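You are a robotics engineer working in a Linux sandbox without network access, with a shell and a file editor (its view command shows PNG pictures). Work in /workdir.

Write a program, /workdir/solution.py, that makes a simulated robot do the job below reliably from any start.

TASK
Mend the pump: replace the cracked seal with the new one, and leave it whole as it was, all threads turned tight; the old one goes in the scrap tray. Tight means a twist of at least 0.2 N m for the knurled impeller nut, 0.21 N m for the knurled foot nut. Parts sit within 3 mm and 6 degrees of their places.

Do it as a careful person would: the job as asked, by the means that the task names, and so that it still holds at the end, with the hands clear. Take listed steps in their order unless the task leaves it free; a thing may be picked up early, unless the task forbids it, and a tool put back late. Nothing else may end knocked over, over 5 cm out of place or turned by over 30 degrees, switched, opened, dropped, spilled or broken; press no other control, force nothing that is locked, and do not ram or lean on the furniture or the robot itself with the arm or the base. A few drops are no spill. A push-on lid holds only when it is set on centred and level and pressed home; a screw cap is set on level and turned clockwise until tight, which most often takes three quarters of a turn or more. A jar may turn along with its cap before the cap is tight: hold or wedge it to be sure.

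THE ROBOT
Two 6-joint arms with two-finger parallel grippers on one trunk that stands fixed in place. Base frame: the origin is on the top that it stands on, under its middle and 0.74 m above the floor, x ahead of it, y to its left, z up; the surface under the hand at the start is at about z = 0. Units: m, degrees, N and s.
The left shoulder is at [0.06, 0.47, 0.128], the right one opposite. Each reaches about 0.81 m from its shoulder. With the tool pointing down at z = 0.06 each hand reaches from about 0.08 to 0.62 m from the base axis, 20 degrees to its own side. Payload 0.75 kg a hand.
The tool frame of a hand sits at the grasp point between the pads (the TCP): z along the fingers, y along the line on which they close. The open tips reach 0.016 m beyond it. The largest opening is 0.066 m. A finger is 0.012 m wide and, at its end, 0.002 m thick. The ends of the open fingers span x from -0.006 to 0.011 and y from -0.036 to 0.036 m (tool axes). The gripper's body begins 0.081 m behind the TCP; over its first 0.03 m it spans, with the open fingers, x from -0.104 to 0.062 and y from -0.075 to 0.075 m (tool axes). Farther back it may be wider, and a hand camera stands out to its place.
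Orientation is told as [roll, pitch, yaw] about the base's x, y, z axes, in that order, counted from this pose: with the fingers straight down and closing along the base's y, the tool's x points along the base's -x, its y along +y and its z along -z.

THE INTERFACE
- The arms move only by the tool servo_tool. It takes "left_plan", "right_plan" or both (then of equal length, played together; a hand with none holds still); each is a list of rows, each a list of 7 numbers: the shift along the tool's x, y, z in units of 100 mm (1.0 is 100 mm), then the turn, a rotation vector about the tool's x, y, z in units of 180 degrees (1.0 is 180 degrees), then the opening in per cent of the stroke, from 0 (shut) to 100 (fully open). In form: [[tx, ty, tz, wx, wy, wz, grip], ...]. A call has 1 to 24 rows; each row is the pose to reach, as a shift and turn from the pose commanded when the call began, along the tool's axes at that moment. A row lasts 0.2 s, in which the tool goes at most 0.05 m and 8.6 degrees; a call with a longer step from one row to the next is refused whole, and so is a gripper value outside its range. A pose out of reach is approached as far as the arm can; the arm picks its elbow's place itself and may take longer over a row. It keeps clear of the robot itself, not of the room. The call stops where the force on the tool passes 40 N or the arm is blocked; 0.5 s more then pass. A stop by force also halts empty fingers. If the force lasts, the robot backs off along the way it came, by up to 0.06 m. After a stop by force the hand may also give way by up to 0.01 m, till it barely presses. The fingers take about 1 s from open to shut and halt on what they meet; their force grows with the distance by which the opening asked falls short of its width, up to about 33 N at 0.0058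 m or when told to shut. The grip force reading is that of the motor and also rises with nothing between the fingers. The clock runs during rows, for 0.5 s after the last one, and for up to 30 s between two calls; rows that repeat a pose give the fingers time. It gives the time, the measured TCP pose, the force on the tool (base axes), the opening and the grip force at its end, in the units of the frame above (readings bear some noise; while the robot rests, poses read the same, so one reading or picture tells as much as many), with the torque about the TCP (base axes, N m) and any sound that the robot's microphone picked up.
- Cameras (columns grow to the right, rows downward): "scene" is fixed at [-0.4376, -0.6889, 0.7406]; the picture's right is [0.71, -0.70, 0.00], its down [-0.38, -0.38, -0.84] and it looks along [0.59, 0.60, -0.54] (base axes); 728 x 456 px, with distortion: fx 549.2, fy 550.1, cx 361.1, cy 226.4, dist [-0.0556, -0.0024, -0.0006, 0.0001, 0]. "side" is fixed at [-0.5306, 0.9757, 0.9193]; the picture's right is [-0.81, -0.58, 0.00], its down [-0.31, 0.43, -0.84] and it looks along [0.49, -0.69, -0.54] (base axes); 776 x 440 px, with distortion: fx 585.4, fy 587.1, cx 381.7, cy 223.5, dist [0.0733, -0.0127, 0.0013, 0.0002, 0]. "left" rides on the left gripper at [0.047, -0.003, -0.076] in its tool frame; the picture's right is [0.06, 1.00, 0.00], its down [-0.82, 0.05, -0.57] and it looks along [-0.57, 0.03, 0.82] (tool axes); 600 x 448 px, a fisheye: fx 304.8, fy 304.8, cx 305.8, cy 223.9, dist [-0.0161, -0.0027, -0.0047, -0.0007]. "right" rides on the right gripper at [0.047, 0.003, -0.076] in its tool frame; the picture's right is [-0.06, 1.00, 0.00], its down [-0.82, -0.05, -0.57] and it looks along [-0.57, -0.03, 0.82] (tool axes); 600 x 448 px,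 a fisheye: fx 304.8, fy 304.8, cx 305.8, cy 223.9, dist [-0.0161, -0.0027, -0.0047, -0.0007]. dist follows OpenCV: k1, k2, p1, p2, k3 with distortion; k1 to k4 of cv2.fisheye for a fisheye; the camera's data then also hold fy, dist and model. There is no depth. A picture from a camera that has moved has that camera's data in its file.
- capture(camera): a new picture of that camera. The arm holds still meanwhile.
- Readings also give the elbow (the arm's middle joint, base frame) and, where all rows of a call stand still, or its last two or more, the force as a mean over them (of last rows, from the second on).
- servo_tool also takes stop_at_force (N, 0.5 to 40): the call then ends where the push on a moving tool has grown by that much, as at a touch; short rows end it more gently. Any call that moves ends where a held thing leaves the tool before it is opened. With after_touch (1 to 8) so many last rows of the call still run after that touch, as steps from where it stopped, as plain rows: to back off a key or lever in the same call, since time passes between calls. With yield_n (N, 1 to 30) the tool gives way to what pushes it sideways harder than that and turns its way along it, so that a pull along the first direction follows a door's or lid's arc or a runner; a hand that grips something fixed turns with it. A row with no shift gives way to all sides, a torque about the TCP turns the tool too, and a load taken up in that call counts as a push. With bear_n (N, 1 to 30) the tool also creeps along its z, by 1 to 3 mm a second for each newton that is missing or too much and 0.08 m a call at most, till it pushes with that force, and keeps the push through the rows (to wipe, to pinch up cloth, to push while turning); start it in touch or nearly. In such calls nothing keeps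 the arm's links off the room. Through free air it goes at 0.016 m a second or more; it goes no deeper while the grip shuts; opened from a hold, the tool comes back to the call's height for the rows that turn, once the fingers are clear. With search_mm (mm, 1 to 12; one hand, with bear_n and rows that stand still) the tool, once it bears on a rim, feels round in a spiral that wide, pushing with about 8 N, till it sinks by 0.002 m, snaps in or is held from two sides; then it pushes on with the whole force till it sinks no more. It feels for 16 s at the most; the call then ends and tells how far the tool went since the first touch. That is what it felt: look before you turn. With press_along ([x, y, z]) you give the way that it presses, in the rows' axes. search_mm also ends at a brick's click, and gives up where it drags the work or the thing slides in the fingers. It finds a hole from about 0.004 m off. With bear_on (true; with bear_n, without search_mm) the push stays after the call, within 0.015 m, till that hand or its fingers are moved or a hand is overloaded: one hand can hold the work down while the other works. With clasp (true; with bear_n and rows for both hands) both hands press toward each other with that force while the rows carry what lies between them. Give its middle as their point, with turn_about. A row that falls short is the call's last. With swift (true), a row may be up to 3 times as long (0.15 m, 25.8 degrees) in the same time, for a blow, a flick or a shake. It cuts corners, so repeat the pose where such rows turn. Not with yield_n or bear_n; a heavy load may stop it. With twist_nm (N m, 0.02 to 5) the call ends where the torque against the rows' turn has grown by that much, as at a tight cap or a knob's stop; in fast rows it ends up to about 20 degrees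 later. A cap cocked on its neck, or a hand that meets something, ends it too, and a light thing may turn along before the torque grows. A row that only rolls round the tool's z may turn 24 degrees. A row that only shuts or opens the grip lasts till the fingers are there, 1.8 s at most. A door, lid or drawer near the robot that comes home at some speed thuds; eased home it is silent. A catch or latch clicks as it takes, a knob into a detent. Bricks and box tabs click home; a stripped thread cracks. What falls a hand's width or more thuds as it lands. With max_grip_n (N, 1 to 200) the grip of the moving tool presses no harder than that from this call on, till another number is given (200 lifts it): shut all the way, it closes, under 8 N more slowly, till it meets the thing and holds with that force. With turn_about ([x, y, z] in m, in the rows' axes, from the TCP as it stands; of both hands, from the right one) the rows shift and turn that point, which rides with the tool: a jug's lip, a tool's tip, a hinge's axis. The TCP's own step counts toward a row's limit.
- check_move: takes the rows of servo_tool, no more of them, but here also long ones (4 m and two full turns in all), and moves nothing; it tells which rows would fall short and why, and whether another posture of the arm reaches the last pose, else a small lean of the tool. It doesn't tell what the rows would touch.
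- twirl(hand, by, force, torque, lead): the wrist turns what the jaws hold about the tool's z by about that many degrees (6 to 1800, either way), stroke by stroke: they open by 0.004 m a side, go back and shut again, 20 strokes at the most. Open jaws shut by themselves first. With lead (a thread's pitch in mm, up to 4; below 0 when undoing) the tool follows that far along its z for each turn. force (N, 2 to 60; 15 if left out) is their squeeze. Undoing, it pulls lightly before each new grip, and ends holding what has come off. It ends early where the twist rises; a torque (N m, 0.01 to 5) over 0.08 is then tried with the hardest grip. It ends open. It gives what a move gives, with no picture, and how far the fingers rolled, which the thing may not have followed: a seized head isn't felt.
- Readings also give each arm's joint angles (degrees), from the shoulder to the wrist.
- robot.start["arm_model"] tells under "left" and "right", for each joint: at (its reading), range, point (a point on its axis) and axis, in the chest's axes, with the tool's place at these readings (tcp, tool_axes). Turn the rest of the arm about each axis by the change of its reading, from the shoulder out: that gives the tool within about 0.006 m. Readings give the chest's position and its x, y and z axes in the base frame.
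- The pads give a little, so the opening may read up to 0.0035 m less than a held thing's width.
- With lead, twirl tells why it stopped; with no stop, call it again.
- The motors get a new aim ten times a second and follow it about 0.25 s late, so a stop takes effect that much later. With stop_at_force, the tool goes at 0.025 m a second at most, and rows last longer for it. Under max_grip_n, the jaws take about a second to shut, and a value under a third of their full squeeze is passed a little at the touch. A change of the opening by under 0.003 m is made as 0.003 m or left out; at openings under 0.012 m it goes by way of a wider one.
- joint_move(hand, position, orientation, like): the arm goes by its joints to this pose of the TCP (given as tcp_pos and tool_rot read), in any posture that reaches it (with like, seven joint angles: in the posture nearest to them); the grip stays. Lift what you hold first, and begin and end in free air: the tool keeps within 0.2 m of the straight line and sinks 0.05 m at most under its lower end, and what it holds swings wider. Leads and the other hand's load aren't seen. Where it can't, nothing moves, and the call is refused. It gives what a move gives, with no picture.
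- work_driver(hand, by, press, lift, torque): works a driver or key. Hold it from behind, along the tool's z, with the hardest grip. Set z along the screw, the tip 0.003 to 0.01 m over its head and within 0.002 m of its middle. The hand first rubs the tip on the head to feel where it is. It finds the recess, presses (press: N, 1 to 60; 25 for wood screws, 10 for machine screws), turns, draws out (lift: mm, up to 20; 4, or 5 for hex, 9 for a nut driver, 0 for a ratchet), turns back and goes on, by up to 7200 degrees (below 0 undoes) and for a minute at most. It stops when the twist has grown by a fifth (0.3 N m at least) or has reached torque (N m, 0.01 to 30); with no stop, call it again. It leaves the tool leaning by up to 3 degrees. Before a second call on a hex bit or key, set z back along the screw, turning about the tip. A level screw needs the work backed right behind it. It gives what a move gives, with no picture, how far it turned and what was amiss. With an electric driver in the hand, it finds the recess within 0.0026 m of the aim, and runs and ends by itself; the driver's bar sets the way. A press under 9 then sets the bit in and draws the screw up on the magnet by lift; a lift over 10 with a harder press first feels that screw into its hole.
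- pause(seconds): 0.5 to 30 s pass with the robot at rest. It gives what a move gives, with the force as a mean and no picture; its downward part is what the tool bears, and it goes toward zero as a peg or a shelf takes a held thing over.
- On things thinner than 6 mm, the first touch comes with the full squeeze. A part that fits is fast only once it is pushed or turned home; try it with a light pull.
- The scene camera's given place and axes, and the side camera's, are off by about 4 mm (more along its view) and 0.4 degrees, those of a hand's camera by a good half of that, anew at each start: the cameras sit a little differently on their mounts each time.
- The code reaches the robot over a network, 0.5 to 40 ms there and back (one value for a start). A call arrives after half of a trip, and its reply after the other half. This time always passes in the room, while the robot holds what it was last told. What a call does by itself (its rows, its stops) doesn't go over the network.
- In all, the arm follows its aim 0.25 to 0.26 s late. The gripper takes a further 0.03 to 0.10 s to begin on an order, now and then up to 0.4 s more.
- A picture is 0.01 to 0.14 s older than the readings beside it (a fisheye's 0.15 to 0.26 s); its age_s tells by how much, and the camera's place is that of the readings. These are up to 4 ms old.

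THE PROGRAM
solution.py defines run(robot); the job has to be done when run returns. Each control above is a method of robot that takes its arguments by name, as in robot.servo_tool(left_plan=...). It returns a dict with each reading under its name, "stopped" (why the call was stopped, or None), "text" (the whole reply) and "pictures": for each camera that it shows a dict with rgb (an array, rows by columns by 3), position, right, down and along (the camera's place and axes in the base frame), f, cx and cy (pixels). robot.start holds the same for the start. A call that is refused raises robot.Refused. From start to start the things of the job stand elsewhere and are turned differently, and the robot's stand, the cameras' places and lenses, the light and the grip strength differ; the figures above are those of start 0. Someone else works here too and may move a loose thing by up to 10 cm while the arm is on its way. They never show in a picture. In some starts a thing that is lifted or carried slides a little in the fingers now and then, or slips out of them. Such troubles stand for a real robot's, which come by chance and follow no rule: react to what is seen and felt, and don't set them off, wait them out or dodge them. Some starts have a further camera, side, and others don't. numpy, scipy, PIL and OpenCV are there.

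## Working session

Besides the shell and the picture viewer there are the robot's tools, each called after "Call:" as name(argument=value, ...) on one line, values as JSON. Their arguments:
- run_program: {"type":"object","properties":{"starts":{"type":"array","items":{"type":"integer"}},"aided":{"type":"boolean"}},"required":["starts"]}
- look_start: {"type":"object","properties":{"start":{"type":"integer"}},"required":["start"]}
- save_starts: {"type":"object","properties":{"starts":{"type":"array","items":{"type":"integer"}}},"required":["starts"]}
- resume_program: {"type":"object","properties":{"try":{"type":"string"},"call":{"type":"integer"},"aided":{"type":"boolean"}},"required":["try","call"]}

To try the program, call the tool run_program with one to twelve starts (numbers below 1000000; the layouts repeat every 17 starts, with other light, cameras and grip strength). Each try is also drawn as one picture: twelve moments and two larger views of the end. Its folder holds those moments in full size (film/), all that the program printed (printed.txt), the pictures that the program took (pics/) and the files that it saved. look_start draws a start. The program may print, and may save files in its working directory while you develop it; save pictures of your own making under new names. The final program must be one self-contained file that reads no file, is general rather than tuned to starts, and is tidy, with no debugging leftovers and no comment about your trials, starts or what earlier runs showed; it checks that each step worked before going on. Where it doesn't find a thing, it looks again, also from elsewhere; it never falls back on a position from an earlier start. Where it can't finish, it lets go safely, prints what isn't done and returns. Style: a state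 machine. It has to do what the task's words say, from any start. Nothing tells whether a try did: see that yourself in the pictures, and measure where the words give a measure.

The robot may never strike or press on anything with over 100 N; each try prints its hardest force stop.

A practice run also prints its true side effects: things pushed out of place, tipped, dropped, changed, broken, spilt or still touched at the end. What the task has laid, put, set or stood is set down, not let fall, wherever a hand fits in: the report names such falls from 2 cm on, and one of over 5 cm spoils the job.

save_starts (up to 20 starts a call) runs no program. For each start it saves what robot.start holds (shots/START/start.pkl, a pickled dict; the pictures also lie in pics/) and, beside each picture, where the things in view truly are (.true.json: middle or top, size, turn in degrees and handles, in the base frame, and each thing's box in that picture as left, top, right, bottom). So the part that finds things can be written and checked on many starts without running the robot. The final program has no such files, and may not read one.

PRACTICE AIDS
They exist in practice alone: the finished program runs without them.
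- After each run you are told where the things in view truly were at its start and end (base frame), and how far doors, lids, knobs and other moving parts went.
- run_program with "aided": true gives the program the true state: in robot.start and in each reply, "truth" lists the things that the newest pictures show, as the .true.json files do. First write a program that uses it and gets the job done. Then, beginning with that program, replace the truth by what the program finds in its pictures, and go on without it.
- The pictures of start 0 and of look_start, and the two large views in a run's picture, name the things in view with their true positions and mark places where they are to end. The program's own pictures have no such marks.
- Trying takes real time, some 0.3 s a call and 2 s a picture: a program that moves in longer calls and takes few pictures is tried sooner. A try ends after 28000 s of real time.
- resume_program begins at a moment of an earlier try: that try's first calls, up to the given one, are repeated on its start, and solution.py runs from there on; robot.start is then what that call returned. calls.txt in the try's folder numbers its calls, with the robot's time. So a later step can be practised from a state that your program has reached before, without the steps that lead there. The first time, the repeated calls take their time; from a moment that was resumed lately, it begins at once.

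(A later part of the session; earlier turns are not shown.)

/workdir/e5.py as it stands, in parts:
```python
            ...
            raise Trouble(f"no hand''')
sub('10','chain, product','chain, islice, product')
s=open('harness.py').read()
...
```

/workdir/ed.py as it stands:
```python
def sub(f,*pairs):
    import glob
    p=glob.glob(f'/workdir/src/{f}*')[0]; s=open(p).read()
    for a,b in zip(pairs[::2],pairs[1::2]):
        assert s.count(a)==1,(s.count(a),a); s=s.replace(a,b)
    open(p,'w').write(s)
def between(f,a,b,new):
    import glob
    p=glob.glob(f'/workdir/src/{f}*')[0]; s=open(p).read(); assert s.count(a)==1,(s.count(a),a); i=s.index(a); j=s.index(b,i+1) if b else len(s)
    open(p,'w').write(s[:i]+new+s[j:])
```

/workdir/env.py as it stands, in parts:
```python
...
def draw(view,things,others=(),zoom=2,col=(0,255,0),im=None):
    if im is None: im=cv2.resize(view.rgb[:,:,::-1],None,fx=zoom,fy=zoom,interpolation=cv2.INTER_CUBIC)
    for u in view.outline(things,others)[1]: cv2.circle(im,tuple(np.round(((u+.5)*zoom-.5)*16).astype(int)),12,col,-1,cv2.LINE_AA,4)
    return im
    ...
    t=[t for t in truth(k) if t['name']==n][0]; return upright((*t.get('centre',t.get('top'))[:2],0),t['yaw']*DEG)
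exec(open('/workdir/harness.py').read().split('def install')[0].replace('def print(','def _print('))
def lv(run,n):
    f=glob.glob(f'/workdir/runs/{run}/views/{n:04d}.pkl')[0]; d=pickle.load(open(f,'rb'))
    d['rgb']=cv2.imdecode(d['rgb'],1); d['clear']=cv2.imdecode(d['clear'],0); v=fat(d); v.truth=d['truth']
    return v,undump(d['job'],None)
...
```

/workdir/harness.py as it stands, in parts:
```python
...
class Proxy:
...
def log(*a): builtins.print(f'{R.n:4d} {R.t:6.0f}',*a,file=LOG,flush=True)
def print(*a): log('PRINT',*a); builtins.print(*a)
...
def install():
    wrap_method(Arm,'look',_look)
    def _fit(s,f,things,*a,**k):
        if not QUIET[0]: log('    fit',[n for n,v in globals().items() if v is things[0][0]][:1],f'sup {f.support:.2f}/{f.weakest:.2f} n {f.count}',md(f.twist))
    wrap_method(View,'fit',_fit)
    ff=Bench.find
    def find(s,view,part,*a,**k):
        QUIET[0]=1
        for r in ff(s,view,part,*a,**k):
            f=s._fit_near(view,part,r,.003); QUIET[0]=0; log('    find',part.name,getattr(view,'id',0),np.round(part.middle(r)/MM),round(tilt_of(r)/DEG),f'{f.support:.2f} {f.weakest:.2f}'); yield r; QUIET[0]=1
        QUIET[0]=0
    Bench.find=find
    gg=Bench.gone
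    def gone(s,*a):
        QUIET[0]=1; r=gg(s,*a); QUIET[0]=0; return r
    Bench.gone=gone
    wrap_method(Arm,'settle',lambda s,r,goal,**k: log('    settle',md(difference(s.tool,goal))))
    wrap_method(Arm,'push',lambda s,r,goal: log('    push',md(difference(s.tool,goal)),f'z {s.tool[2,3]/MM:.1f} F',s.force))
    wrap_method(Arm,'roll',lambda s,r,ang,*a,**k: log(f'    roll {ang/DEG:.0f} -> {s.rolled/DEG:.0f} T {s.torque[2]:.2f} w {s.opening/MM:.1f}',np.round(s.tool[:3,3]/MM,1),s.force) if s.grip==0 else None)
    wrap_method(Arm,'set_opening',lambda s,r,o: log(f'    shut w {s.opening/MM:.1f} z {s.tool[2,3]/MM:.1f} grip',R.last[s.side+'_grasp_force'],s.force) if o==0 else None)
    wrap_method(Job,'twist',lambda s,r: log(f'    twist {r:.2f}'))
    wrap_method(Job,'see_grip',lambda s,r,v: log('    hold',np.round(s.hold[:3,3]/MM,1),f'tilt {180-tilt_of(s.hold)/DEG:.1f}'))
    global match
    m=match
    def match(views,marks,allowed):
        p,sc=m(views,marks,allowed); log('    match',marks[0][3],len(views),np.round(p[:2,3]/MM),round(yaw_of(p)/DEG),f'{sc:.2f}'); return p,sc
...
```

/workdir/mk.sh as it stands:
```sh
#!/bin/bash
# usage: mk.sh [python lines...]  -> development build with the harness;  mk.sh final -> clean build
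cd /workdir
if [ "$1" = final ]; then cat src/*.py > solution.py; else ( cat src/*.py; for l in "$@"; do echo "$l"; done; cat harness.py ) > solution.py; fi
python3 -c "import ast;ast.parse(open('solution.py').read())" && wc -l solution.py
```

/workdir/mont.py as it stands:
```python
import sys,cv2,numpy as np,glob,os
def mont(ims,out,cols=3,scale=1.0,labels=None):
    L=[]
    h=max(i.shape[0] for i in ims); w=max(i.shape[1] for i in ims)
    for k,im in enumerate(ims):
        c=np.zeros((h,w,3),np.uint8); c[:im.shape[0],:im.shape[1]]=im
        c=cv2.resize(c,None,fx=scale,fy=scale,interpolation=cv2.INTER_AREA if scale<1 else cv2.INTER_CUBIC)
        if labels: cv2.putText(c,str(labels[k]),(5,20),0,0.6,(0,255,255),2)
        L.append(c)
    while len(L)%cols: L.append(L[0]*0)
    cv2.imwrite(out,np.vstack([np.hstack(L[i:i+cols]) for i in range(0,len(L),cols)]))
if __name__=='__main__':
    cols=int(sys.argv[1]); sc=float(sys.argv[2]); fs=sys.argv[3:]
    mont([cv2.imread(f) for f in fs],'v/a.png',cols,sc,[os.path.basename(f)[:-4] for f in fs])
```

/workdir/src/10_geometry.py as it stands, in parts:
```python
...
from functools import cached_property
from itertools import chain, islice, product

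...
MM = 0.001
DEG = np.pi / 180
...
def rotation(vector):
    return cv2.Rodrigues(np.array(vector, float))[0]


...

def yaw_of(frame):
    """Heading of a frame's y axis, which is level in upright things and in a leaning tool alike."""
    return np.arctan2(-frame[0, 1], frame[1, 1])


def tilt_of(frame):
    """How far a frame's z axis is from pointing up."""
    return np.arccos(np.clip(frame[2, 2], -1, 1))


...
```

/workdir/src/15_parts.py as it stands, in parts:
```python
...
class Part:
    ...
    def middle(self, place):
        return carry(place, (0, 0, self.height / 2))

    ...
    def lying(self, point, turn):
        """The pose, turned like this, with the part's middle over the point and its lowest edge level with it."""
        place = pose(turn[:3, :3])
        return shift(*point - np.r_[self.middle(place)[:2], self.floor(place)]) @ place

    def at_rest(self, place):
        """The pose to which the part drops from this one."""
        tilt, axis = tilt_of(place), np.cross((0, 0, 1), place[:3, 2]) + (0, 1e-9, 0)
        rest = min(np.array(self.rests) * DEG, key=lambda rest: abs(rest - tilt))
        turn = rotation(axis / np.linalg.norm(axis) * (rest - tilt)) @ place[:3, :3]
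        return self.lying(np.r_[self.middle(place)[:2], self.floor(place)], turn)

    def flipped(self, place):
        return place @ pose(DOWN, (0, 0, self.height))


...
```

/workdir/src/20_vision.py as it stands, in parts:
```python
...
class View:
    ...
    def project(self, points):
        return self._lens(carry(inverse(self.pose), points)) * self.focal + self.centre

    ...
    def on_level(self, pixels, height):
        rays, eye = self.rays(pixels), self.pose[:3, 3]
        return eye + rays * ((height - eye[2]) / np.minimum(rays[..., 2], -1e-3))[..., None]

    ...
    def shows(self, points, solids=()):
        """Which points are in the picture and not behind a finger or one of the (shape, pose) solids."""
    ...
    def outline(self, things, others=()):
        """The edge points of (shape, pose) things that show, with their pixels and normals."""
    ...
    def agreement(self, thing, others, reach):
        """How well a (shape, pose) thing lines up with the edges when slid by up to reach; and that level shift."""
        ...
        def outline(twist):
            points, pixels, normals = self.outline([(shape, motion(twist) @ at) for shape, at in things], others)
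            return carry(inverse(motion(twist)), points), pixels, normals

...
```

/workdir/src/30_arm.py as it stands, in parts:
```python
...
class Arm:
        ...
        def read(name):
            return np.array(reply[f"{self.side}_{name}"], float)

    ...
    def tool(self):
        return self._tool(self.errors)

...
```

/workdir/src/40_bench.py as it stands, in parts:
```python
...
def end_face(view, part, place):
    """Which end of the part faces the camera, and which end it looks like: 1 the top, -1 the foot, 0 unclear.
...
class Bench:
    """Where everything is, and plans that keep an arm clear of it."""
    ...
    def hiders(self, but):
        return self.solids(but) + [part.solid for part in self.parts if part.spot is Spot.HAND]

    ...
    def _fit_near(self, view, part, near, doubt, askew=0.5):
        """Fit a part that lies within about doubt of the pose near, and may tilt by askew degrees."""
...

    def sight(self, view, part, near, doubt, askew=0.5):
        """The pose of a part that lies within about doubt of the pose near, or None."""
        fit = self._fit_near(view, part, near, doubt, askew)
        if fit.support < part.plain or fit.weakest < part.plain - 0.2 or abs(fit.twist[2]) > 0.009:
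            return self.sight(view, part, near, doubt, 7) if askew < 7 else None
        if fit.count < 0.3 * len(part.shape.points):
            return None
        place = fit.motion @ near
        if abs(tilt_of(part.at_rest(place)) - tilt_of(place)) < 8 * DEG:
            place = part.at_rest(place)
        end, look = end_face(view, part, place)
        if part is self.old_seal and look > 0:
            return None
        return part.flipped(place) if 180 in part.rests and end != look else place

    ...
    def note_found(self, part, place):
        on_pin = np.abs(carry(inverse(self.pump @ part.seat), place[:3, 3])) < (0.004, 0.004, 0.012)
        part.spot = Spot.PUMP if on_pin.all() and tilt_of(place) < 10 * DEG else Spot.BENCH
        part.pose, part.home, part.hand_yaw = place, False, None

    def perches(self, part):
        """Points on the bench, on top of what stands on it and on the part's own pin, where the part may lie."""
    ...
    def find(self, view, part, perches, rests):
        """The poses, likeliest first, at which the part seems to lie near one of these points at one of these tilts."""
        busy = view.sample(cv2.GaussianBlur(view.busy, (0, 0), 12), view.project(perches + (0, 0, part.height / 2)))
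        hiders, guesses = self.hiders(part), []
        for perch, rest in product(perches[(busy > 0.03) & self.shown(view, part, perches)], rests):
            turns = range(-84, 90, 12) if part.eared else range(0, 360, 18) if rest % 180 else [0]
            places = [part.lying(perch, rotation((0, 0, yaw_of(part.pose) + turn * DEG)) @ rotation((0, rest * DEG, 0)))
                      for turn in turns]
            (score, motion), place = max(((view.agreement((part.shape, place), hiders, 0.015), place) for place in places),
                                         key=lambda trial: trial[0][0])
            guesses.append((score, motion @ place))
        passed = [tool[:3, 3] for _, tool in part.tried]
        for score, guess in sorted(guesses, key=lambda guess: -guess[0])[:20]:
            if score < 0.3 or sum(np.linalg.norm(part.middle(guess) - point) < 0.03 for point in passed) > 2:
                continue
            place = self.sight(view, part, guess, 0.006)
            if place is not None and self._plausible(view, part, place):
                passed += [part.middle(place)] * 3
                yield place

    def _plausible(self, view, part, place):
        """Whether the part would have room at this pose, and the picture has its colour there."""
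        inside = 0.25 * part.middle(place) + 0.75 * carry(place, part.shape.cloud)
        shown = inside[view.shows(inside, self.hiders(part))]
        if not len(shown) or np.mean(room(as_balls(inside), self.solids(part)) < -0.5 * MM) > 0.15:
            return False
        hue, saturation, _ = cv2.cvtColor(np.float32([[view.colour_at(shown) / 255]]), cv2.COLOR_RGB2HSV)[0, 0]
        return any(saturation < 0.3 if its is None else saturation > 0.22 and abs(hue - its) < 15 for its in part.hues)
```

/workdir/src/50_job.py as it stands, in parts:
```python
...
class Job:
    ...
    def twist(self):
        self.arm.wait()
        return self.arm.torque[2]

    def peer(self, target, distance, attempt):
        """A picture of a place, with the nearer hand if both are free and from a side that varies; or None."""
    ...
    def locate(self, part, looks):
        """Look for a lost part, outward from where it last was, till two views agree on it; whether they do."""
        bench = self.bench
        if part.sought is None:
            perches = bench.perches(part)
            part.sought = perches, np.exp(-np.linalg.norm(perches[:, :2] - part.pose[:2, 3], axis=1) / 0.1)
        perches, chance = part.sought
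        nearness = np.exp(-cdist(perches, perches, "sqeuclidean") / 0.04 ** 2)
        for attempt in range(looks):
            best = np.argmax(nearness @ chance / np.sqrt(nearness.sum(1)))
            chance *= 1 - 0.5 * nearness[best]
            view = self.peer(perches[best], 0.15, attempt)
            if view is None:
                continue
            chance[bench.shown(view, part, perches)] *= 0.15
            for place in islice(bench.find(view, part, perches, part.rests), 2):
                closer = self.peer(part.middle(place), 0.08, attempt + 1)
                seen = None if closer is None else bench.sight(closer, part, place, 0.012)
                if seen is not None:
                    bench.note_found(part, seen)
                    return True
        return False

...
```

View /workdir/v/a.png

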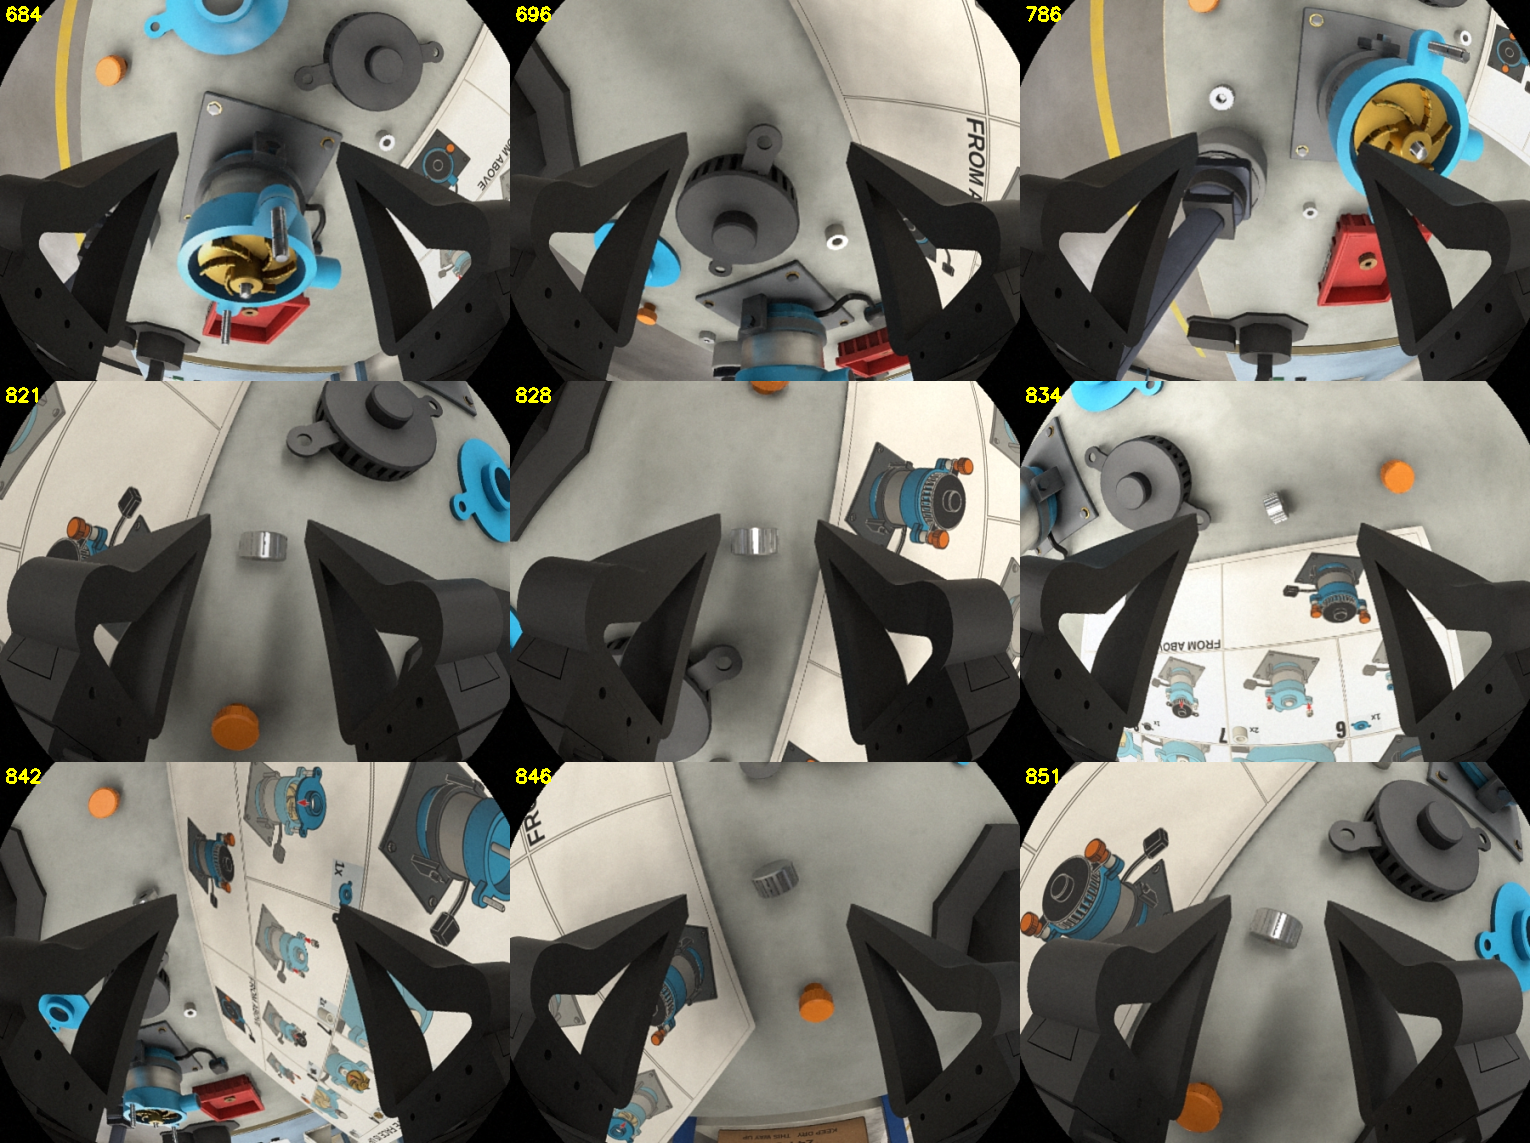

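```bash
cd /workdir && cat > e.py <<'E'
from ed import *
between('40','    def sight(self','    def gone(','''    def _sighting(self, view, part, near, doubt):
        """How much better than is needed the part shows within about doubt of the pose near; and its pose there."""
        best, place = -1.0, near
        for reach, askew, handicap in ((doubt, 0.5, 0), (min(doubt, 0.005), 0.5, 0.03), (doubt, 7, 0.06)):
            fit = self._fit_near(view, part, near, reach, askew)
            merit = min(fit.support, fit.weakest + 0.2) - part.plain
            if merit - handicap > best and abs(fit.twist[2]) < 0.009 and fit.count > 0.3 * len(part.shape.points):
                best, place = merit, fit.motion @ near
            if best > 0.1:
                break
        if abs(tilt_of(part.at_rest(place)) - tilt_of(place)) < 8 * DEG:
            place = part.at_rest(place)
        end, look = end_face(view, part, place)
        if part is self.old_seal and look > 0:
            return -1.0, place
        return best, part.flipped(place) if 180 in part.rests and end != look else place

    def sight(self, view, part, near, doubt):
        """The pose of a part that lies within about doubt of the pose near, or None."""
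        merit, place = self._sighting(view, part, near, doubt)
        return place if merit >= 0 else None

''')
between('40','        passed = [tool[:3, 3] for _, tool in part.tried]','    def _plausible','''        found = []
        for score, guess in sorted(guesses, key=lambda guess: -guess[0])[:24]:
            if score > 0.3 and sum(apart(part.middle(guess), tool[:3, 3]) < 0.03 for _, tool in part.tried) < 3:
                merit, place = self._sighting(view, part, guess, 0.005)
                merit -= (0.78 - part.plain) * min(self._clutter(view, part, place) / 0.3, 1)
                if merit >= 0 and self._plausible(view, part, place):
                    found.append((merit, place))
        found = [place for _, place in sorted(found, key=lambda sighting: -sighting[0])]
        return [place for index, place in enumerate(found)
                if all(apart(part.middle(place), part.middle(better)) > 0.03 for better in found[:index])]

    def _clutter(self, view, part, place):
        """The share of a part's outline that has something else than the bare bench close behind it."""
        _, pixels, normals = view.outline([(part.shape, place)], self.hiders(part))
        behind = view.on_level(np.vstack([pixels + 3 * normals, pixels - 3 * normals]), 0.0)
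        return np.sum(~view.shows(behind, self.hiders(part))) / (len(behind) + 1)

''')
sub('10','''def yaw_of(frame):''','''def apart(point, other):
    return np.linalg.norm(point - other, axis=-1)


def yaw_of(frame):''')
sub('50','''            for place in islice(bench.find(view, part, perches, part.rests), 2):
                closer = self.peer(part.middle(place), 0.08, attempt + 1)
                seen = None if closer is None else bench.sight(closer, part, place, 0.012)
                if seen is not None:
                    bench.note_found(part, seen)
                    return True
''','''            for place in bench.find(view, part, perches, part.rests)[:2]:
                closer = self.peer(part.middle(place), 0.08, attempt + 1)
                nearby = perches[apart(perches, part.middle(place)) < 0.04]
                for seen in [] if closer is None else bench.find(closer, part, nearby, part.rests):
                    bench.note_found(part, seen)
                    return True
''')
sub('10','chain, islice, product','chain, product')
E
python3 e.py; python3 - <<'E'
import re
s=open('/workdir/harness.py').read()
a=s.index("        QUIET[0]=1\n        for r in ff("); b=s.index("    Bench.find=find")
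s=s[:a]+"""        QUIET[0]=1; rs=ff(s,view,part,*a,**k)
        for r in rs:
            f=s._fit_near(view,part,r,.003); log('    find',part.name,getattr(view,'id',0),np.round(part.middle(r)/MM),round(tilt_of(r)/DEG),f'{f.support:.2f} {f.weakest:.2f} clutter {s._clutter(view,part,r):.2f}')
        QUIET[0]=0; return rs
"""+s[b:]
open('/workdir/harness.py','w').write(s)
E
cat t4.py
```

```text
exec(open('env.py').read())
for run,n,name in eval(sys.argv[1]):
    v,J=lv(run,n); B=J.bench; p=[p for p in B.parts if p.name==name and p.spot is Spot.UNKNOWN][-1]
    t=time.time(); P=B.perches(p); rs=list(B.find(v,p,P,p.rests))
    print(n,name,f'{time.time()-t:.1f}s',[(*np.round(p.middle(r)/MM).astype(int).tolist(),round(tilt_of(r)/DEG),'%.2f/%.2f'%((f:=B._fit_near(v,p,r,.003)).support,f.weakest)) for r in rs],flush=True)
```

```bash
cd /workdir && sed -i 's/p=\[p for p in B.parts if p.name==name and p.spot is Spot.UNKNOWN\]\[-1\]/p=([p for p in B.parts if p.name==name and p.spot is Spot.UNKNOWN] or [J.part])[-1]/' t4.py
timeout 550 python3 t4.py "[('027_start48',n,'impeller nut') for n in (684,690,696,718,722,741,745,776,780,786,791,797,821,828,834,838,842,846,851,863,877,883,889,895,901)]" > v/o1 &
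timeout 550 python3 t4.py "[('024_start48',n,'new seal') for n in (499,503,509,513,517,521,534,550,562,572,582,594,615)]+[('025_start48',n,'new seal') for n in (499,505,555,559,587,592,615,625,636,667,675,687,695)]" > v/o2; wait; cat v/o1 v/o2
```

```text
684 impeller nut 10.6s []
690 impeller nut 7.8s [(-5, 87, 7, 180, '0.79/0.70')]
696 impeller nut 7.5s []
718 impeller nut 3.3s []
722 impeller nut 8.8s []
741 impeller nut 11.2s []
745 impeller nut 10.6s []
776 impeller nut 6.9s []
780 impeller nut 8.4s []
786 impeller nut 6.1s [(-5, 86, 4, 180, '0.90/0.88')]
791 impeller nut 5.9s [(-5, 86, 6, 180, '0.68/0.66'), (79, 49, 17, 90, '0.96/0.58')]
797 impeller nut 5.3s [(-48, -90, 13, 90, '0.97/0.50'), (-5, 85, 8, 180, '0.64/0.58')]
821 impeller nut 7.7s [(281, 368, 13, 90, '0.56/0.53')]
828 impeller nut 5.0s [(281, 369, 11, 90, '0.67/0.61')]
834 impeller nut 7.8s []
838 impeller nut 11.1s [(208, 177, 20, 90, '0.99/0.80')]
842 impeller nut 3.3s [(285, 377, 7, 0, '0.62/0.55'), (290, 497, 13, 90, '0.51/0.40')]
846 impeller nut 5.7s [(281, 370, 11, 90, '0.90/0.81'), (264, 303, 25, 0, '0.53/0.49')]
851 impeller nut 6.7s [(282, 368, 13, 90, '0.64/0.62')]
863 impeller nut 4.6s [(282, 368, 12, 90, '0.75/0.69')]
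877 impeller nut 5.0s [(281, 368, 8, 180, '0.46/0.34'), (307, 479, 14, 90, '0.44/0.43')]
883 impeller nut 4.6s [(267, 296, 7, 180, '0.50/0.38')]
889 impeller nut 4.3s [(278, 373, 9, 180, '0.42/0.35')]
895 impeller nut 4.6s [(266, 296, 7, 180, '0.53/0.32')]
901 impeller nut 5.1s [(288, 371, 3, 180, '0.57/0.40'), (267, 296, 7, 180, '0.45/0.23')]
499 new seal 12.4s []
503 new seal 5.1s [(238, 309, 15, 90, '0.76/0.69')]
509 new seal 6.1s []
513 new seal 7.6s [(109, 190, 21, 90, '0.99/0.51')]
517 new seal 5.2s []
521 new seal 1.1s []
534 new seal 0.9s []
550 new seal 4.4s []
562 new seal 0.9s []
572 new seal 0.7s []
582 new seal 6.1s [(211, 169, 22, 101, '0.81/0.67'), (167, 225, 33, 90, '0.83/0.52')]
594 new seal 1.1s []
615 new seal 6.6s []
499 new seal 10.5s [(-18, 100, 8, 180, '0.92/0.91')]
505 new seal 4.5s [(-19, 98, 5, 180, '0.63/0.55')]
555 new seal 7.1s [(216, 529, 14, 90, '0.63/0.59')]
559 new seal 5.5s [(216, 534, 7, 180, '0.54/0.47')]
587 new seal 4.9s [(216, 531, 14, 90, '0.79/0.77')]
592 new seal 6.7s [(217, 530, 17, 90, '0.96/0.69')]
615 new seal 5.2s [(217, 530, 15, 90, '0.84/0.83')]
625 new seal 5.5s []
636 new seal 1.5s [(439, 490, 15, 90, '0.98/0.80')]
667 new seal 9.7s [(218, 530, 14, 90, '0.79/0.79')]
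675 new seal 9.2s []
687 new seal 5.2s []
695 new seal 5.1s [(217, 530, 15, 90, '0.82/0.81')]
```

```bash
cd /workdir && cat > t7.py <<'E'
exec(open('env.py').read())
ims=[]
for n in (834,877,883,889,895,901,828,842):
    v,J=lv('027_start48',n); B=J.bench; p=J.part
    P=B.perches(p); P=P[apart(P,np.array([.281,.369,0]))<.02]; out=[]
    for rest in (0,90,180):
      best=(0,)
      for perch in P:
        for turn in (range(0,360,18) if rest==90 else [0]):
            pl=p.lying(perch,rotation((0,0,turn*DEG))@rotation((0,rest*DEG,0))); s,m=v.agreement((p.shape,pl),B.hiders(p),.015)
            if s>best[0]: best=(s,m@pl)
      if best[0]>0:
        me,pl=B._sighting(v,p,best[1],.005); out.append((rest,round(float(best[0]),2),round(float(me),2),np.round(p.middle(pl)/MM).tolist(),round(B._clutter(v,p,pl),2),B._plausible(v,p,pl)))
        if rest==90:
            im=draw(v,[(p.shape,pl)],zoom=4); c=(v.project(p.middle(pl))*4).astype(int); im=np.pad(im,((200,200),(200,200),(0,0))); ims.append(im[c[1]+50:c[1]+350,c[0]+50:c[0]+350])
    print(n,out)
mont(ims,'v/a.png',4,1,list(range(9)))
E
python3 t7.py
```

```text
834 [(0, 0.36, 0.23, [279.0, 372.0, 7.0], np.float64(0.0), True), (90, 0.4, 0.35, [281.0, 369.0, 12.0], np.float64(0.0), True), (180, 0.33, 0.33, [278.0, 372.0, 6.0], np.float64(0.0), True)]
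877 [(0, 0.3, 0.08, [297.0, 379.0, 9.0], np.float64(0.16), True), (90, 0.29, 0.12, [289.0, 374.0, 16.0], np.float64(0.25), True), (180, 0.36, 0.11, [280.0, 368.0, 8.0], np.float64(0.0), True)]
883 [(0, 0.27, 0.14, [281.0, 370.0, 5.0], np.float64(0.0), True), (90, 0.3, 0.02, [289.0, 362.0, 15.0], np.float64(0.04), True), (180, 0.27, 0.21, [281.0, 370.0, 5.0], np.float64(0.0), True)]
889 [(0, 0.31, 0.06, [297.0, 377.0, 9.0], np.float64(0.15), True), (90, 0.29, 0.13, [296.0, 380.0, 12.0], np.float64(0.27), True), (180, 0.32, 0.1, [278.0, 373.0, 9.0], np.float64(0.0), True)]
895 [(0, 0.26, 0.18, [280.0, 370.0, 8.0], np.float64(0.0), True), (90, 0.29, -0.05, [289.0, 361.0, 15.0], np.float64(0.03), True), (180, 0.27, 0.25, [281.0, 369.0, 7.0], np.float64(0.0), True)]
901 [(0, 0.31, 0.11, [281.0, 363.0, 5.0], np.float64(0.0), True), (90, 0.29, 0.0, [294.0, 363.0, 14.0], np.float64(0.2), True), (180, 0.31, 0.12, [289.0, 365.0, 4.0], np.float64(0.0), True)]
828 [(0, 0.28, 0.11, [281.0, 369.0, 6.0], np.float64(0.0), True), (90, 0.4, 0.26, [279.0, 369.0, 13.0], np.float64(0.01), True), (180, 0.22, 0.17, [282.0, 373.0, 6.0], np.float64(0.0), True)]
842 [(0, 0.59, 0.26, [285.0, 377.0, 7.0], np.float64(0.02), True), (90, 0.47, -1.0, [273.0, 371.0, 13.0], np.float64(0.17), True), (180, 0.51, 0.31, [285.0, 377.0, 7.0], np.float64(0.02), True)]
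```

```bash
cd /workdir && cat > e.py <<'E'
from ed import *
sub('40','''            guesses.append((score, motion @ place))
''','''            if score > 0.25:
                guesses.append((score - 0.3 * self._clutter(view, part, motion @ place), motion @ place))
''','''        for score, guess in sorted(guesses, key=lambda guess: -guess[0])[:24]:
            if score > 0.3 and sum(''','''        for _, guess in sorted(guesses, key=lambda guess: -guess[0])[:24]:
            if sum(''')
E
python3 e.py
timeout 550 python3 t4.py "[('027_start48',n,'impeller nut') for n in (684,690,696,718,722,741,745,776,780,786,791,797,821,828,834,838,842,846,851,863,877,883,889,895,901)]" > v/o1 &
timeout 550 python3 t4.py "[('024_start48',n,'new seal') for n in (499,503,509,513,517,521,534,550,562,572,582,594,615)]+[('025_start48',n,'new seal') for n in (499,505,555,559,587,592,615,625,636,667,675,687,695)]" > v/o2; wait; cat v/o1 v/o2 | grep -v "\[\]"; ./mk.sh
```

```text
690 impeller nut 7.7s [(-5, 87, 7, 180, '0.79/0.70')]
696 impeller nut 7.4s [(262, 299, 6, 180, '0.61/0.54')]
741 impeller nut 10.8s [(243, 312, 13, 90, '0.40/0.38'), (72, 274, 4, 0, '0.59/0.51')]
745 impeller nut 11.1s [(7, 95, 19, 90, '0.63/0.56')]
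776 impeller nut 7.4s [(261, 190, 5, 180, '0.62/0.53')]
786 impeller nut 6.3s [(-5, 86, 3, 180, '0.89/0.86')]
791 impeller nut 6.4s [(-5, 86, 6, 180, '0.68/0.66'), (79, 49, 17, 90, '0.96/0.58')]
797 impeller nut 5.4s [(-48, -90, 13, 90, '0.97/0.50'), (-5, 85, 9, 180, '0.65/0.58'), (-64, 69, 11, 90, '0.44/0.28')]
821 impeller nut 9.1s [(281, 368, 13, 90, '0.56/0.53')]
828 impeller nut 5.3s [(281, 369, 11, 90, '0.67/0.61')]
834 impeller nut 8.3s [(281, 369, 12, 90, '0.71/0.70')]
838 impeller nut 10.8s [(221, 139, 16, 90, '0.71/0.49'), (208, 177, 20, 90, '0.99/0.80')]
842 impeller nut 3.3s [(285, 377, 7, 0, '0.62/0.55'), (290, 497, 13, 90, '0.51/0.40')]
846 impeller nut 5.6s [(281, 370, 11, 90, '0.90/0.81'), (264, 303, 25, 0, '0.53/0.49')]
851 impeller nut 8.2s [(282, 368, 13, 90, '0.62/0.57')]
863 impeller nut 4.7s [(282, 368, 12, 90, '0.75/0.69')]
877 impeller nut 4.9s [(282, 369, 13, 90, '0.76/0.58'), (307, 479, 14, 90, '0.44/0.43')]
883 impeller nut 4.9s [(283, 370, 5, 180, '0.57/0.56'), (267, 296, 7, 180, '0.50/0.38')]
889 impeller nut 5.0s [(278, 373, 9, 180, '0.42/0.35')]
895 impeller nut 5.0s [(283, 369, 11, 90, '0.73/0.71'), (266, 296, 7, 180, '0.53/0.32')]
901 impeller nut 6.1s [(288, 371, 3, 180, '0.57/0.40'), (267, 296, 7, 180, '0.45/0.23')]
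503 new seal 4.9s [(238, 309, 15, 90, '0.76/0.69')]
513 new seal 7.8s [(109, 190, 21, 90, '0.99/0.51'), (133, 6, 138, 90, '0.93/0.51')]
582 new seal 6.1s [(211, 169, 22, 101, '0.81/0.67'), (167, 225, 33, 90, '0.83/0.52')]
499 new seal 11.5s [(-18, 100, 8, 180, '0.92/0.91')]
505 new seal 5.0s [(-19, 98, 5, 180, '0.63/0.55')]
555 new seal 7.2s [(216, 529, 14, 90, '0.63/0.59')]
559 new seal 6.3s [(210, 540, 14, 100, '0.63/0.60')]
587 new seal 5.5s [(216, 531, 14, 90, '0.79/0.77')]
592 new seal 7.5s [(217, 530, 17, 90, '0.96/0.69')]
615 new seal 6.4s [(217, 530, 15, 90, '0.84/0.83')]
625 new seal 5.6s [(209, 531, 17, 90, '0.49/0.48')]
636 new seal 1.6s [(439, 490, 15, 90, '0.98/0.80')]
667 new seal 9.6s [(218, 530, 14, 90, '0.79/0.79'), (118, 365, 14, 90, '0.33/0.31')]
695 new seal 6.4s [(217, 530, 15, 90, '0.82/0.81')]
2006 solution.py
```

```bash
cd /workdir && cat > e.py <<'E'
from ed import *
sub('40','''                merit -= (0.78 - part.plain) * min(self._clutter(view, part, place) / 0.3, 1)
''','''                merit += part.plain - np.interp(self._clutter(view, part, place), (0, 0.3), (0.55, 0.78))
''','''[pixels + 3 * normals, pixels - 3 * normals]''','''[pixels + 5 * normals, pixels - 5 * normals]''')
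E
python3 e.py
timeout 550 python3 t4.py "[('027_start48',n,'impeller nut') for n in (684,690,696,741,745,776,786,791,797,821,828,834,838,842,846,851)]" > v/o1 &
timeout 550 python3 t4.py "[('024_start48',n,'new seal') for n in (503,513,582,594)]+[('025_start48',n,'new seal') for n in (499,505,555,559,587,592,615,625,636,667,675,687,695)]" > v/o2; wait; cat v/o1 v/o2 | grep -v "\[\]"; ./mk.sh
```

```text
690 impeller nut 7.6s [(-5, 87, 7, 180, '0.79/0.70')]
745 impeller nut 11.2s [(7, 95, 19, 90, '0.63/0.56')]
786 impeller nut 6.4s [(-5, 86, 3, 180, '0.89/0.86')]
791 impeller nut 5.3s [(-5, 86, 6, 180, '0.68/0.66'), (79, 49, 17, 90, '0.96/0.58')]
797 impeller nut 4.7s [(-48, -90, 13, 90, '0.97/0.50'), (-6, 86, 10, 180, '0.66/0.60')]
821 impeller nut 6.6s [(281, 368, 13, 90, '0.56/0.53')]
828 impeller nut 3.6s [(281, 369, 11, 90, '0.67/0.61')]
834 impeller nut 6.4s [(281, 369, 12, 90, '0.71/0.70')]
838 impeller nut 9.5s [(208, 177, 20, 90, '0.99/0.80'), (221, 139, 16, 90, '0.71/0.49')]
842 impeller nut 3.4s [(285, 377, 7, 0, '0.62/0.55')]
846 impeller nut 4.8s [(281, 370, 11, 90, '0.90/0.81')]
851 impeller nut 6.6s [(282, 368, 13, 90, '0.62/0.57')]
503 new seal 5.4s [(238, 309, 15, 90, '0.76/0.69')]
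513 new seal 9.7s [(109, 190, 21, 90, '0.99/0.51'), (133, 6, 138, 90, '0.93/0.51')]
582 new seal 7.2s [(211, 169, 22, 101, '0.81/0.67'), (167, 225, 33, 90, '0.83/0.52')]
499 new seal 10.6s [(-18, 100, 8, 180, '0.92/0.91')]
505 new seal 5.2s [(-19, 98, 5, 180, '0.63/0.55')]
555 new seal 6.5s [(216, 529, 14, 90, '0.63/0.59')]
559 new seal 5.7s [(210, 540, 14, 100, '0.63/0.60')]
587 new seal 5.4s [(216, 531, 14, 90, '0.79/0.77')]
592 new seal 7.2s [(217, 530, 17, 90, '0.96/0.69')]
615 new seal 4.5s [(217, 530, 15, 90, '0.84/0.83')]
625 new seal 4.7s [(209, 531, 17, 90, '0.49/0.48')]
636 new seal 1.3s [(439, 490, 15, 90, '0.98/0.80')]
667 new seal 7.6s [(218, 530, 14, 90, '0.79/0.79'), (118, 365, 14, 90, '0.33/0.31'), (216, 314, 16, 90, '0.61/0.39')]
695 new seal 5.4s [(217, 530, 15, 90, '0.82/0.81')]
2006 solution.py
```

Call:
run_program(starts=[68,76,81,73])

```text
start 68: the program ran to its end; ended at 1385 s after 1016 calls; force stops 0; side effects: none; picture: runs/028_start68/film.png
truly, at the start (base frame, m): new seal middle [0.129, -0.019, 0.007], turned -75.0 degrees; suction plate middle [0.095, 0.1, 0.134], turned -90.0 degrees; strainer basket middle [0.095, 0.1, 0.15], turned -90.0 degrees; stud spacer middle [0.095, 0.166, 0.137], turned -90.0 degrees; stud spacer middle [0.095, 0.034, 0.137], turned -90.0 degrees; knurled foot nut middle [0.095, 0.166, 0.161], turned -90.0 degrees; knurled foot nut middle [0.095, 0.034, 0.161], turned -90.0 degrees; scrap tray top [0.06, -0.172, 0.008], turned 178.0 degrees; drainage pump leaflet middle [0.334, 0.3, 0.133], turned -96.0 degrees
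truly, at the end (base frame, m): new seal middle [0.095, 0.099, 0.103], turned -78.0 degrees; suction plate middle [0.094, 0.1, 0.134], turned -90.0 degrees; strainer basket middle [0.095, 0.101, 0.15], turned -90.0 degrees; stud spacer middle [0.095, 0.167, 0.137], turned -90.0 degrees; stud spacer middle [0.094, 0.034, 0.137], turned -91.0 degrees; knurled foot nut middle [0.095, 0.166, 0.161], turned -46.0 degrees; knurled foot nut middle [0.095, 0.034, 0.161], turned -21.0 degrees; cracked seal middle [0.061, -0.172, 0.015], turned 113.0 degrees; scrap tray top [0.06, -0.172, 0.008], turned 178.0 degrees; drainage pump leaflet middle [0.334, 0.3, 0.133], turned -96.0 degrees
impeller nut: tightened to 0.40 N m
foot nut: tightened to 0.40 N m
foot nut: tightened to 0.34 N m
UNDONE 0 troubles 0 t 1385 real 1044

start 76: the program ran to its end; ended at 1542 s after 1113 calls; force stops 0; side effects: none; picture: runs/028_start76/film.png
truly, at the start (base frame, m): new seal middle [0.072, -0.084, 0.007], turned -12.0 degrees; suction plate middle [0.095, 0.1, 0.134], turned -90.0 degrees; strainer basket middle [0.095, 0.1, 0.15], turned -90.0 degrees; stud spacer middle [0.095, 0.166, 0.137], turned -90.0 degrees; knurled foot nut middle [0.095, 0.166, 0.161], turned -90.0 degrees; knurled foot nut middle [0.095, 0.034, 0.161], turned -90.0 degrees; scrap tray top [0.17, -0.16, 0.008], turned -90.0 degrees; drainage pump leaflet middle [0.362, 0.467, 0.133], turned -109.0 degrees
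truly, at the end (base frame, m): new seal middle [0.095, 0.099, 0.103], turned -10.0 degrees; suction plate middle [0.095, 0.099, 0.134], turned -90.0 degrees; strainer basket middle [0.095, 0.1, 0.15], turned -90.0 degrees; stud spacer middle [0.095, 0.166, 0.137], turned -90.0 degrees; knurled foot nut middle [0.095, 0.166, 0.161], turned -48.0 degrees; knurled foot nut middle [0.095, 0.034, 0.161], turned 131.0 degrees; cracked seal middle [0.171, -0.158, 0.015], turned 62.0 degrees; scrap tray top [0.17, -0.16, 0.008], turned -90.0 degrees; drainage pump leaflet middle [0.362, 0.467, 0.133], turned -109.0 degrees
fit: the new seal misses its pin
impeller nut: tightened to 0.34 N m
fit: the spacer misses its pin
fit: the spacer does not go down
foot nut: tightened to 0.40 N m
foot nut: tightened to 0.36 N m
UNDONE 0 troubles 3 t 1542 real 1176

start 81: the program ran to its end; ended at 906 s after 559 calls; force stops 0; side effects: none; picture: runs/028_start81/film.png
truly, at the start (base frame, m): new seal middle [0.156, -0.009, 0.007], turned -29.0 degrees; suction plate middle [0.145, 0.1, 0.134], turned -90.0 degrees; strainer basket middle [0.145, 0.1, 0.15], turned -90.0 degrees; stud spacer middle [0.145, 0.166, 0.137], turned -90.0 degrees; stud spacer middle [0.145, 0.034, 0.137], turned -90.0 degrees; knurled foot nut middle [0.145, 0.166, 0.161], turned -90.0 degrees; knurled foot nut middle [0.145, 0.034, 0.161], turned -90.0 degrees; scrap tray top [0.22, -0.16, 0.008], turned -90.0 degrees; drainage pump leaflet middle [0.512, 0.357, 0.133], turned -92.0 degrees; scrap tray middle [0.22, -0.16, 0.022], turned -90.0 degrees
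truly, at the end (base frame, m): new seal middle [0.156, -0.009, 0.007], turned -29.0 degrees; open impeller middle [0.145, 0.1, 0.122], turned -95.0 degrees; suction plate middle [0.188, 0.268, 0.01], turned 34.0 degrees; strainer basket middle [0.299, 0.18, 0.02], turned 100.0 degrees; stud spacer middle [0.349, 0.268, 0.007], turned -52.0 degrees; stud spacer middle [0.29, 0.068, 0.007], turned -69.0 degrees; knurled foot nut middle [0.351, 0.378, 0.013], turned -119.0 degrees; knurled foot nut middle [0.289, 0.339, 0.013], turned -131.0 degrees; knurled impeller nut middle [0.069, 0.248, 0.007], turned 54.0 degrees; scrap tray top [0.22, -0.16, 0.008], turned -90.0 degrees; drainage pump leaflet middle [0.512, 0.357, 0.133], turned -92.0 degrees
lift_off: stopped in row 3 (left hand): the held thing left the tool; the commanded pose is now the measured one
search: the impeller is nowhere to be seen
UNDONE 10 troubles 1 t 906 real 675

start 73: the program ran to its end; ended at 977 s after 552 calls; force stops 0; side effects: none; picture: runs/028_start73/film.png
truly, at the start (base frame, m): new seal middle [0.124, 0.033, 0.007], turned 28.0 degrees; suction plate middle [0.145, 0.15, 0.134], turned -90.0 degrees; strainer basket middle [0.145, 0.15, 0.15], turned -90.0 degrees; stud spacer middle [0.145, 0.216, 0.137], turned -90.0 degrees; stud spacer middle [0.145, 0.084, 0.137], turned -90.0 degrees; knurled foot nut middle [0.145, 0.216, 0.161], turned -90.0 degrees; knurled foot nut middle [0.145, 0.084, 0.161], turned -90.0 degrees; scrap tray top [0.22, -0.11, 0.008], turned -90.0 degrees; drainage pump leaflet middle [0.547, 0.376, 0.133], turned -97.0 degrees
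truly, at the end (base frame, m): new seal middle [0.124, 0.033, 0.007], turned 28.0 degrees; open impeller middle [0.323, 0.111, 0.012], turned -75.0 degrees; suction plate middle [0.199, 0.317, 0.01], turned 12.0 degrees; strainer basket middle [0.3, 0.23, 0.02], turned 75.0 degrees; stud spacer middle [0.372, 0.171, 0.007], turned -64.0 degrees; stud spacer middle [0.379, 0.291, 0.007], turned -75.0 degrees; knurled foot nut middle [0.318, 0.43, 0.013], turned -115.0 degrees; knurled foot nut middle [0.326, 0.36, 0.013], turned -125.0 degrees; knurled impeller nut middle [0.386, 0.401, 0.007], turned -53.0 degrees; cracked seal middle [0.144, 0.15, 0.103], turned -110.0 degrees; scrap tray top [0.22, -0.11, 0.008], turned -90.0 degrees; drainage pump leaflet middle [0.547, 0.376, 0.133], turned -97.0 degrees
lift_off: stopped in row 3 (left hand): the held thing left the tool; the commanded pose is now the measured one
search: the cracked seal is nowhere to be seen
UNDONE 10 troubles 1 t 977 real 812
```

```bash
cd /workdir && for r in 81 73; do grep -n -B14 -A28 "held thing left" runs/028_start$r/log.txt | grep -v PRINT | cut -c1-170 | head -48; echo; done
```

```text
272- 387    595     settle 0.6 -1.3 1.0 0.4 -0.3 -0.0
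273- 388    596     push -0.6 0.6 -0.8 -0.3 0.3 0.1 z 25.0 F [ 1.4 -7.3 -2.2]
274- 389    597     push -0.3 -0.7 1.7 -0.1 0.0 0.2 z 25.2 F [ 0.6  5.3 -1.3]
275- 390    598     push -0.4 2.7 0.2 0.6 -0.2 -0.3 z 21.6 F [ 0.6 -0.2  3.6]
276- 391    599     push -0.9 -0.3 -0.3 -0.2 0.0 -0.0 z 18.8 F [-0.3  0.   4.3]
277- 392    600     push -0.8 -0.3 1.8 -0.1 0.1 -0.1 z 18.7 F [-0.9  4.  12.3]
278- 394    602     push -0.3 -0.5 2.7 -0.4 0.1 -0.2 z 66.8 F [-0.1 -0.6 -5.6]
279- 396    603   look left [ 70. 249.  67.] rolled 121 tilt 1
280- 396    603     fit ['IMPELLER_NUT'] sup 0.84/0.82 n 123 1.4 1.3 -0.9 -0.1 -0.1 0.0
281- 396    603 == LIFT_OFF impeller [486s]
282- 402    612   look left [144. 100. 170.] rolled -0 tilt 1
283- 402    612     fit ['BODY'] sup 0.88/0.86 n 405 -0.5 0.1 -0.0 0.0 0.0 -0.0
284- 407    617     settle -0.2 0.5 1.9 0.4 0.1 -0.1
285- 408    618     shut w 22.8 z 144.1 grip 32.8 [ 3.  -9.5  0.4]
286: 409    620    !! servo_tool stopped in row 3 (left hand): the held thing left the tool; the commanded pose is now the measured one
288- 409    620 == RECOVER impeller [496s]
289- 412    624     push -0.8 0.4 1.4 -0.2 0.2 -0.0 z 222.6 F [ 0.1 -0.7 -4.7]
290- 412    624 == SEARCH impeller [498s]
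291- 416    627   look left [139. 133. 256.] rolled 1 tilt 1
292- 420    633   look left [178.  27. 199.] rolled 93 tilt 1
293- 425    642   look left [ 70. 146. 153.] rolled -95 tilt 0
294- 431    654   look left [226. 108. 195.] rolled 153 tilt 0
295- 436    664   look left [272.  33. 150.] rolled -48 tilt 0
296- 442    674   look left [ 10. 154. 138.] rolled 50 tilt 14
297- 447    680   look left [143. 179. 206.] rolled 0 tilt 0
298- 452    690   look right [  68. -105.  135.] rolled 93 tilt 2
299- 457    698   look left [124. 283. 159.] rolled -100 tilt 1
300- 462    709   look left [165.  76. 251.] rolled 152 tilt 2
301- 467    720   look left [295. 248. 150.] rolled -48 tilt 0
302- 471    728   look left [169.  77. 194.] rolled 48 tilt 1
303- 475    734   look left [380. 145. 149.] rolled -0 tilt 1
304- 479    741   look left [228. 113. 153.] rolled 94 tilt 1
305- 485    756   look right [  13. -116.  130.] rolled -97 tilt 13
306- 490    768   look right [332. -66. 154.] rolled 148 tilt 1
307- 495    778   look right [164.  -2. 154.] rolled -50 tilt 0
308- 500    789   look left [158. 122. 256.] rolled 47 tilt 1
309- 505    799   look right [ 237. -105.  150.] rolled -2 tilt 2
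310- 510    808   look left [365. 372. 147.] rolled 95 tilt 1
311- 515    820   look right [ 179. -241.  142.] rolled -99 tilt 1
312- 521    833   look left [476. 223. 232.] rolled 151 tilt 15
313- 525    840   look left [125.  45. 192.] rolled -48 tilt 1
314- 529    846   look left [444. 239. 220.] rolled 48 tilt 15
315- 533    851   look left [479. 285. 229.] rolled -0 tilt 0

270- 378    570     push -0.4 0.2 -1.2 0.0 -0.1 0.3 z 38.7 F [ 1.  -2.   2.7]
271- 379    571     push 1.1 0.8 -0.5 0.0 0.1 -0.3 z 37.2 F [-5.5  7.2 -1.5]
272- 380    572     push -0.9 -0.5 0.2 -0.2 0.0 0.3 z 35.7 F [ 2.1 -3.1  1.9]
273- 381    572     push 0.2 0.6 0.9 -0.0 0.0 -0.2 z 34.2 F [-2.5  2.4 -0.2]
274- 382    574     push 0.3 0.2 2.5 -0.0 -0.1 0.3 z 33.5 F [ 0.6 -1.4  9.4]
275- 383    574     push 0.9 -0.5 4.3 -0.2 -0.3 0.3 z 33.2 F [ 2.2 -3.4 12.5]
276- 385    577     push -0.2 -1.0 0.3 0.1 -0.0 0.1 z 78.5 F [-0.6  0.3 -6.5]
277- 387    578   look left [323.  95.  79.] rolled -2 tilt 1
278- 387    578     fit ['IMPELLER'] sup 0.86/0.78 n 153 0.2 -0.2 0.3 -0.0 0.1 -0.0
279- 387    578 == LIFT_OFF cracked seal [460s]
280- 393    584   look left [144. 139. 172.] rolled -2 tilt 0
281- 393    584     fit ['BODY'] sup 0.87/0.85 n 385 0.2 -0.1 0.2 0.0 -0.1 0.0
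282- 394    585     settle 0.3 0.2 -1.5 -0.2 0.0 -0.3
283- 395    587     shut w 27.6 z 116.0 grip 33.5 [-0.3  0.7  0.1]
284: 396    588    !! servo_tool stopped in row 3 (left hand): the held thing left the tool; the commanded pose is now the measured one
286- 396    588 == RECOVER cracked seal [467s]
287- 399    592     push -1.1 0.6 2.6 -0.1 0.3 -0.0 z 209.5 F [-0.8  0.1 -7.3]
288- 399    592 == SEARCH cracked seal [469s]
289- 403    596   look left [135. 170. 250.] rolled -2 tilt 0
290- 407    605   look left [228. 110. 197.] rolled 93 tilt 0
291- 411    619   look left [ 44. 174. 158.] rolled -98 tilt 0
292- 417    638   look left [144.  51. 194.] rolled 150 tilt 1
293- 424    655   look left [171. 280. 155.] rolled -52 tilt 1
294- 428    669   look left [328. 178. 148.] rolled 46 tilt 1
295- 434    683   look left [182.  16. 147.] rolled -2 tilt 15
296- 439    698   look left [131. 102. 238.] rolled 93 tilt 1
297- 443    709   look left [-79. 161. 156.] rolled -97 tilt 1
298- 448    723   look left [165. 118. 240.] rolled 150 tilt 1
299- 453    736   look left [320. 293. 155.] rolled -50 tilt 1
300- 458    752   look right [296. -81. 135.] rolled 46 tilt 2
301- 462    765   look right [  95. -178.  152.] rolled -4 tilt 0
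302- 466    777   look right [ -44. -118.  162.] rolled 97 tilt 45
303- 471    786   look left [ 67. 102. 149.] rolled -97 tilt 2
304- 478    804   look left [448.  95. 146.] rolled 151 tilt 14
305- 482    818   look left [119. 161. 250.] rolled -51 tilt 1
306- 486    827   look left [100. 322. 191.] rolled 49 tilt 14
307- 490    837   look left [-28. 136. 210.] rolled -2 tilt 14
308- 495    849   look right [  -1. -148.  134.] rolled 93 tilt 13
309- 501    864   look left [-102.  401.  145.] rolled -99 tilt 15
310- 507    874   look left [403. 431. 153.] rolled 151 tilt 0
311- 512    889   look left [246. 483. 147.] rolled -51 tilt 15
312- 516    902   look left [492. 254. 236.] rolled 46 tilt 1
313- 520    906   look left [306. 123. 150.] rolled -2 tilt 0
```

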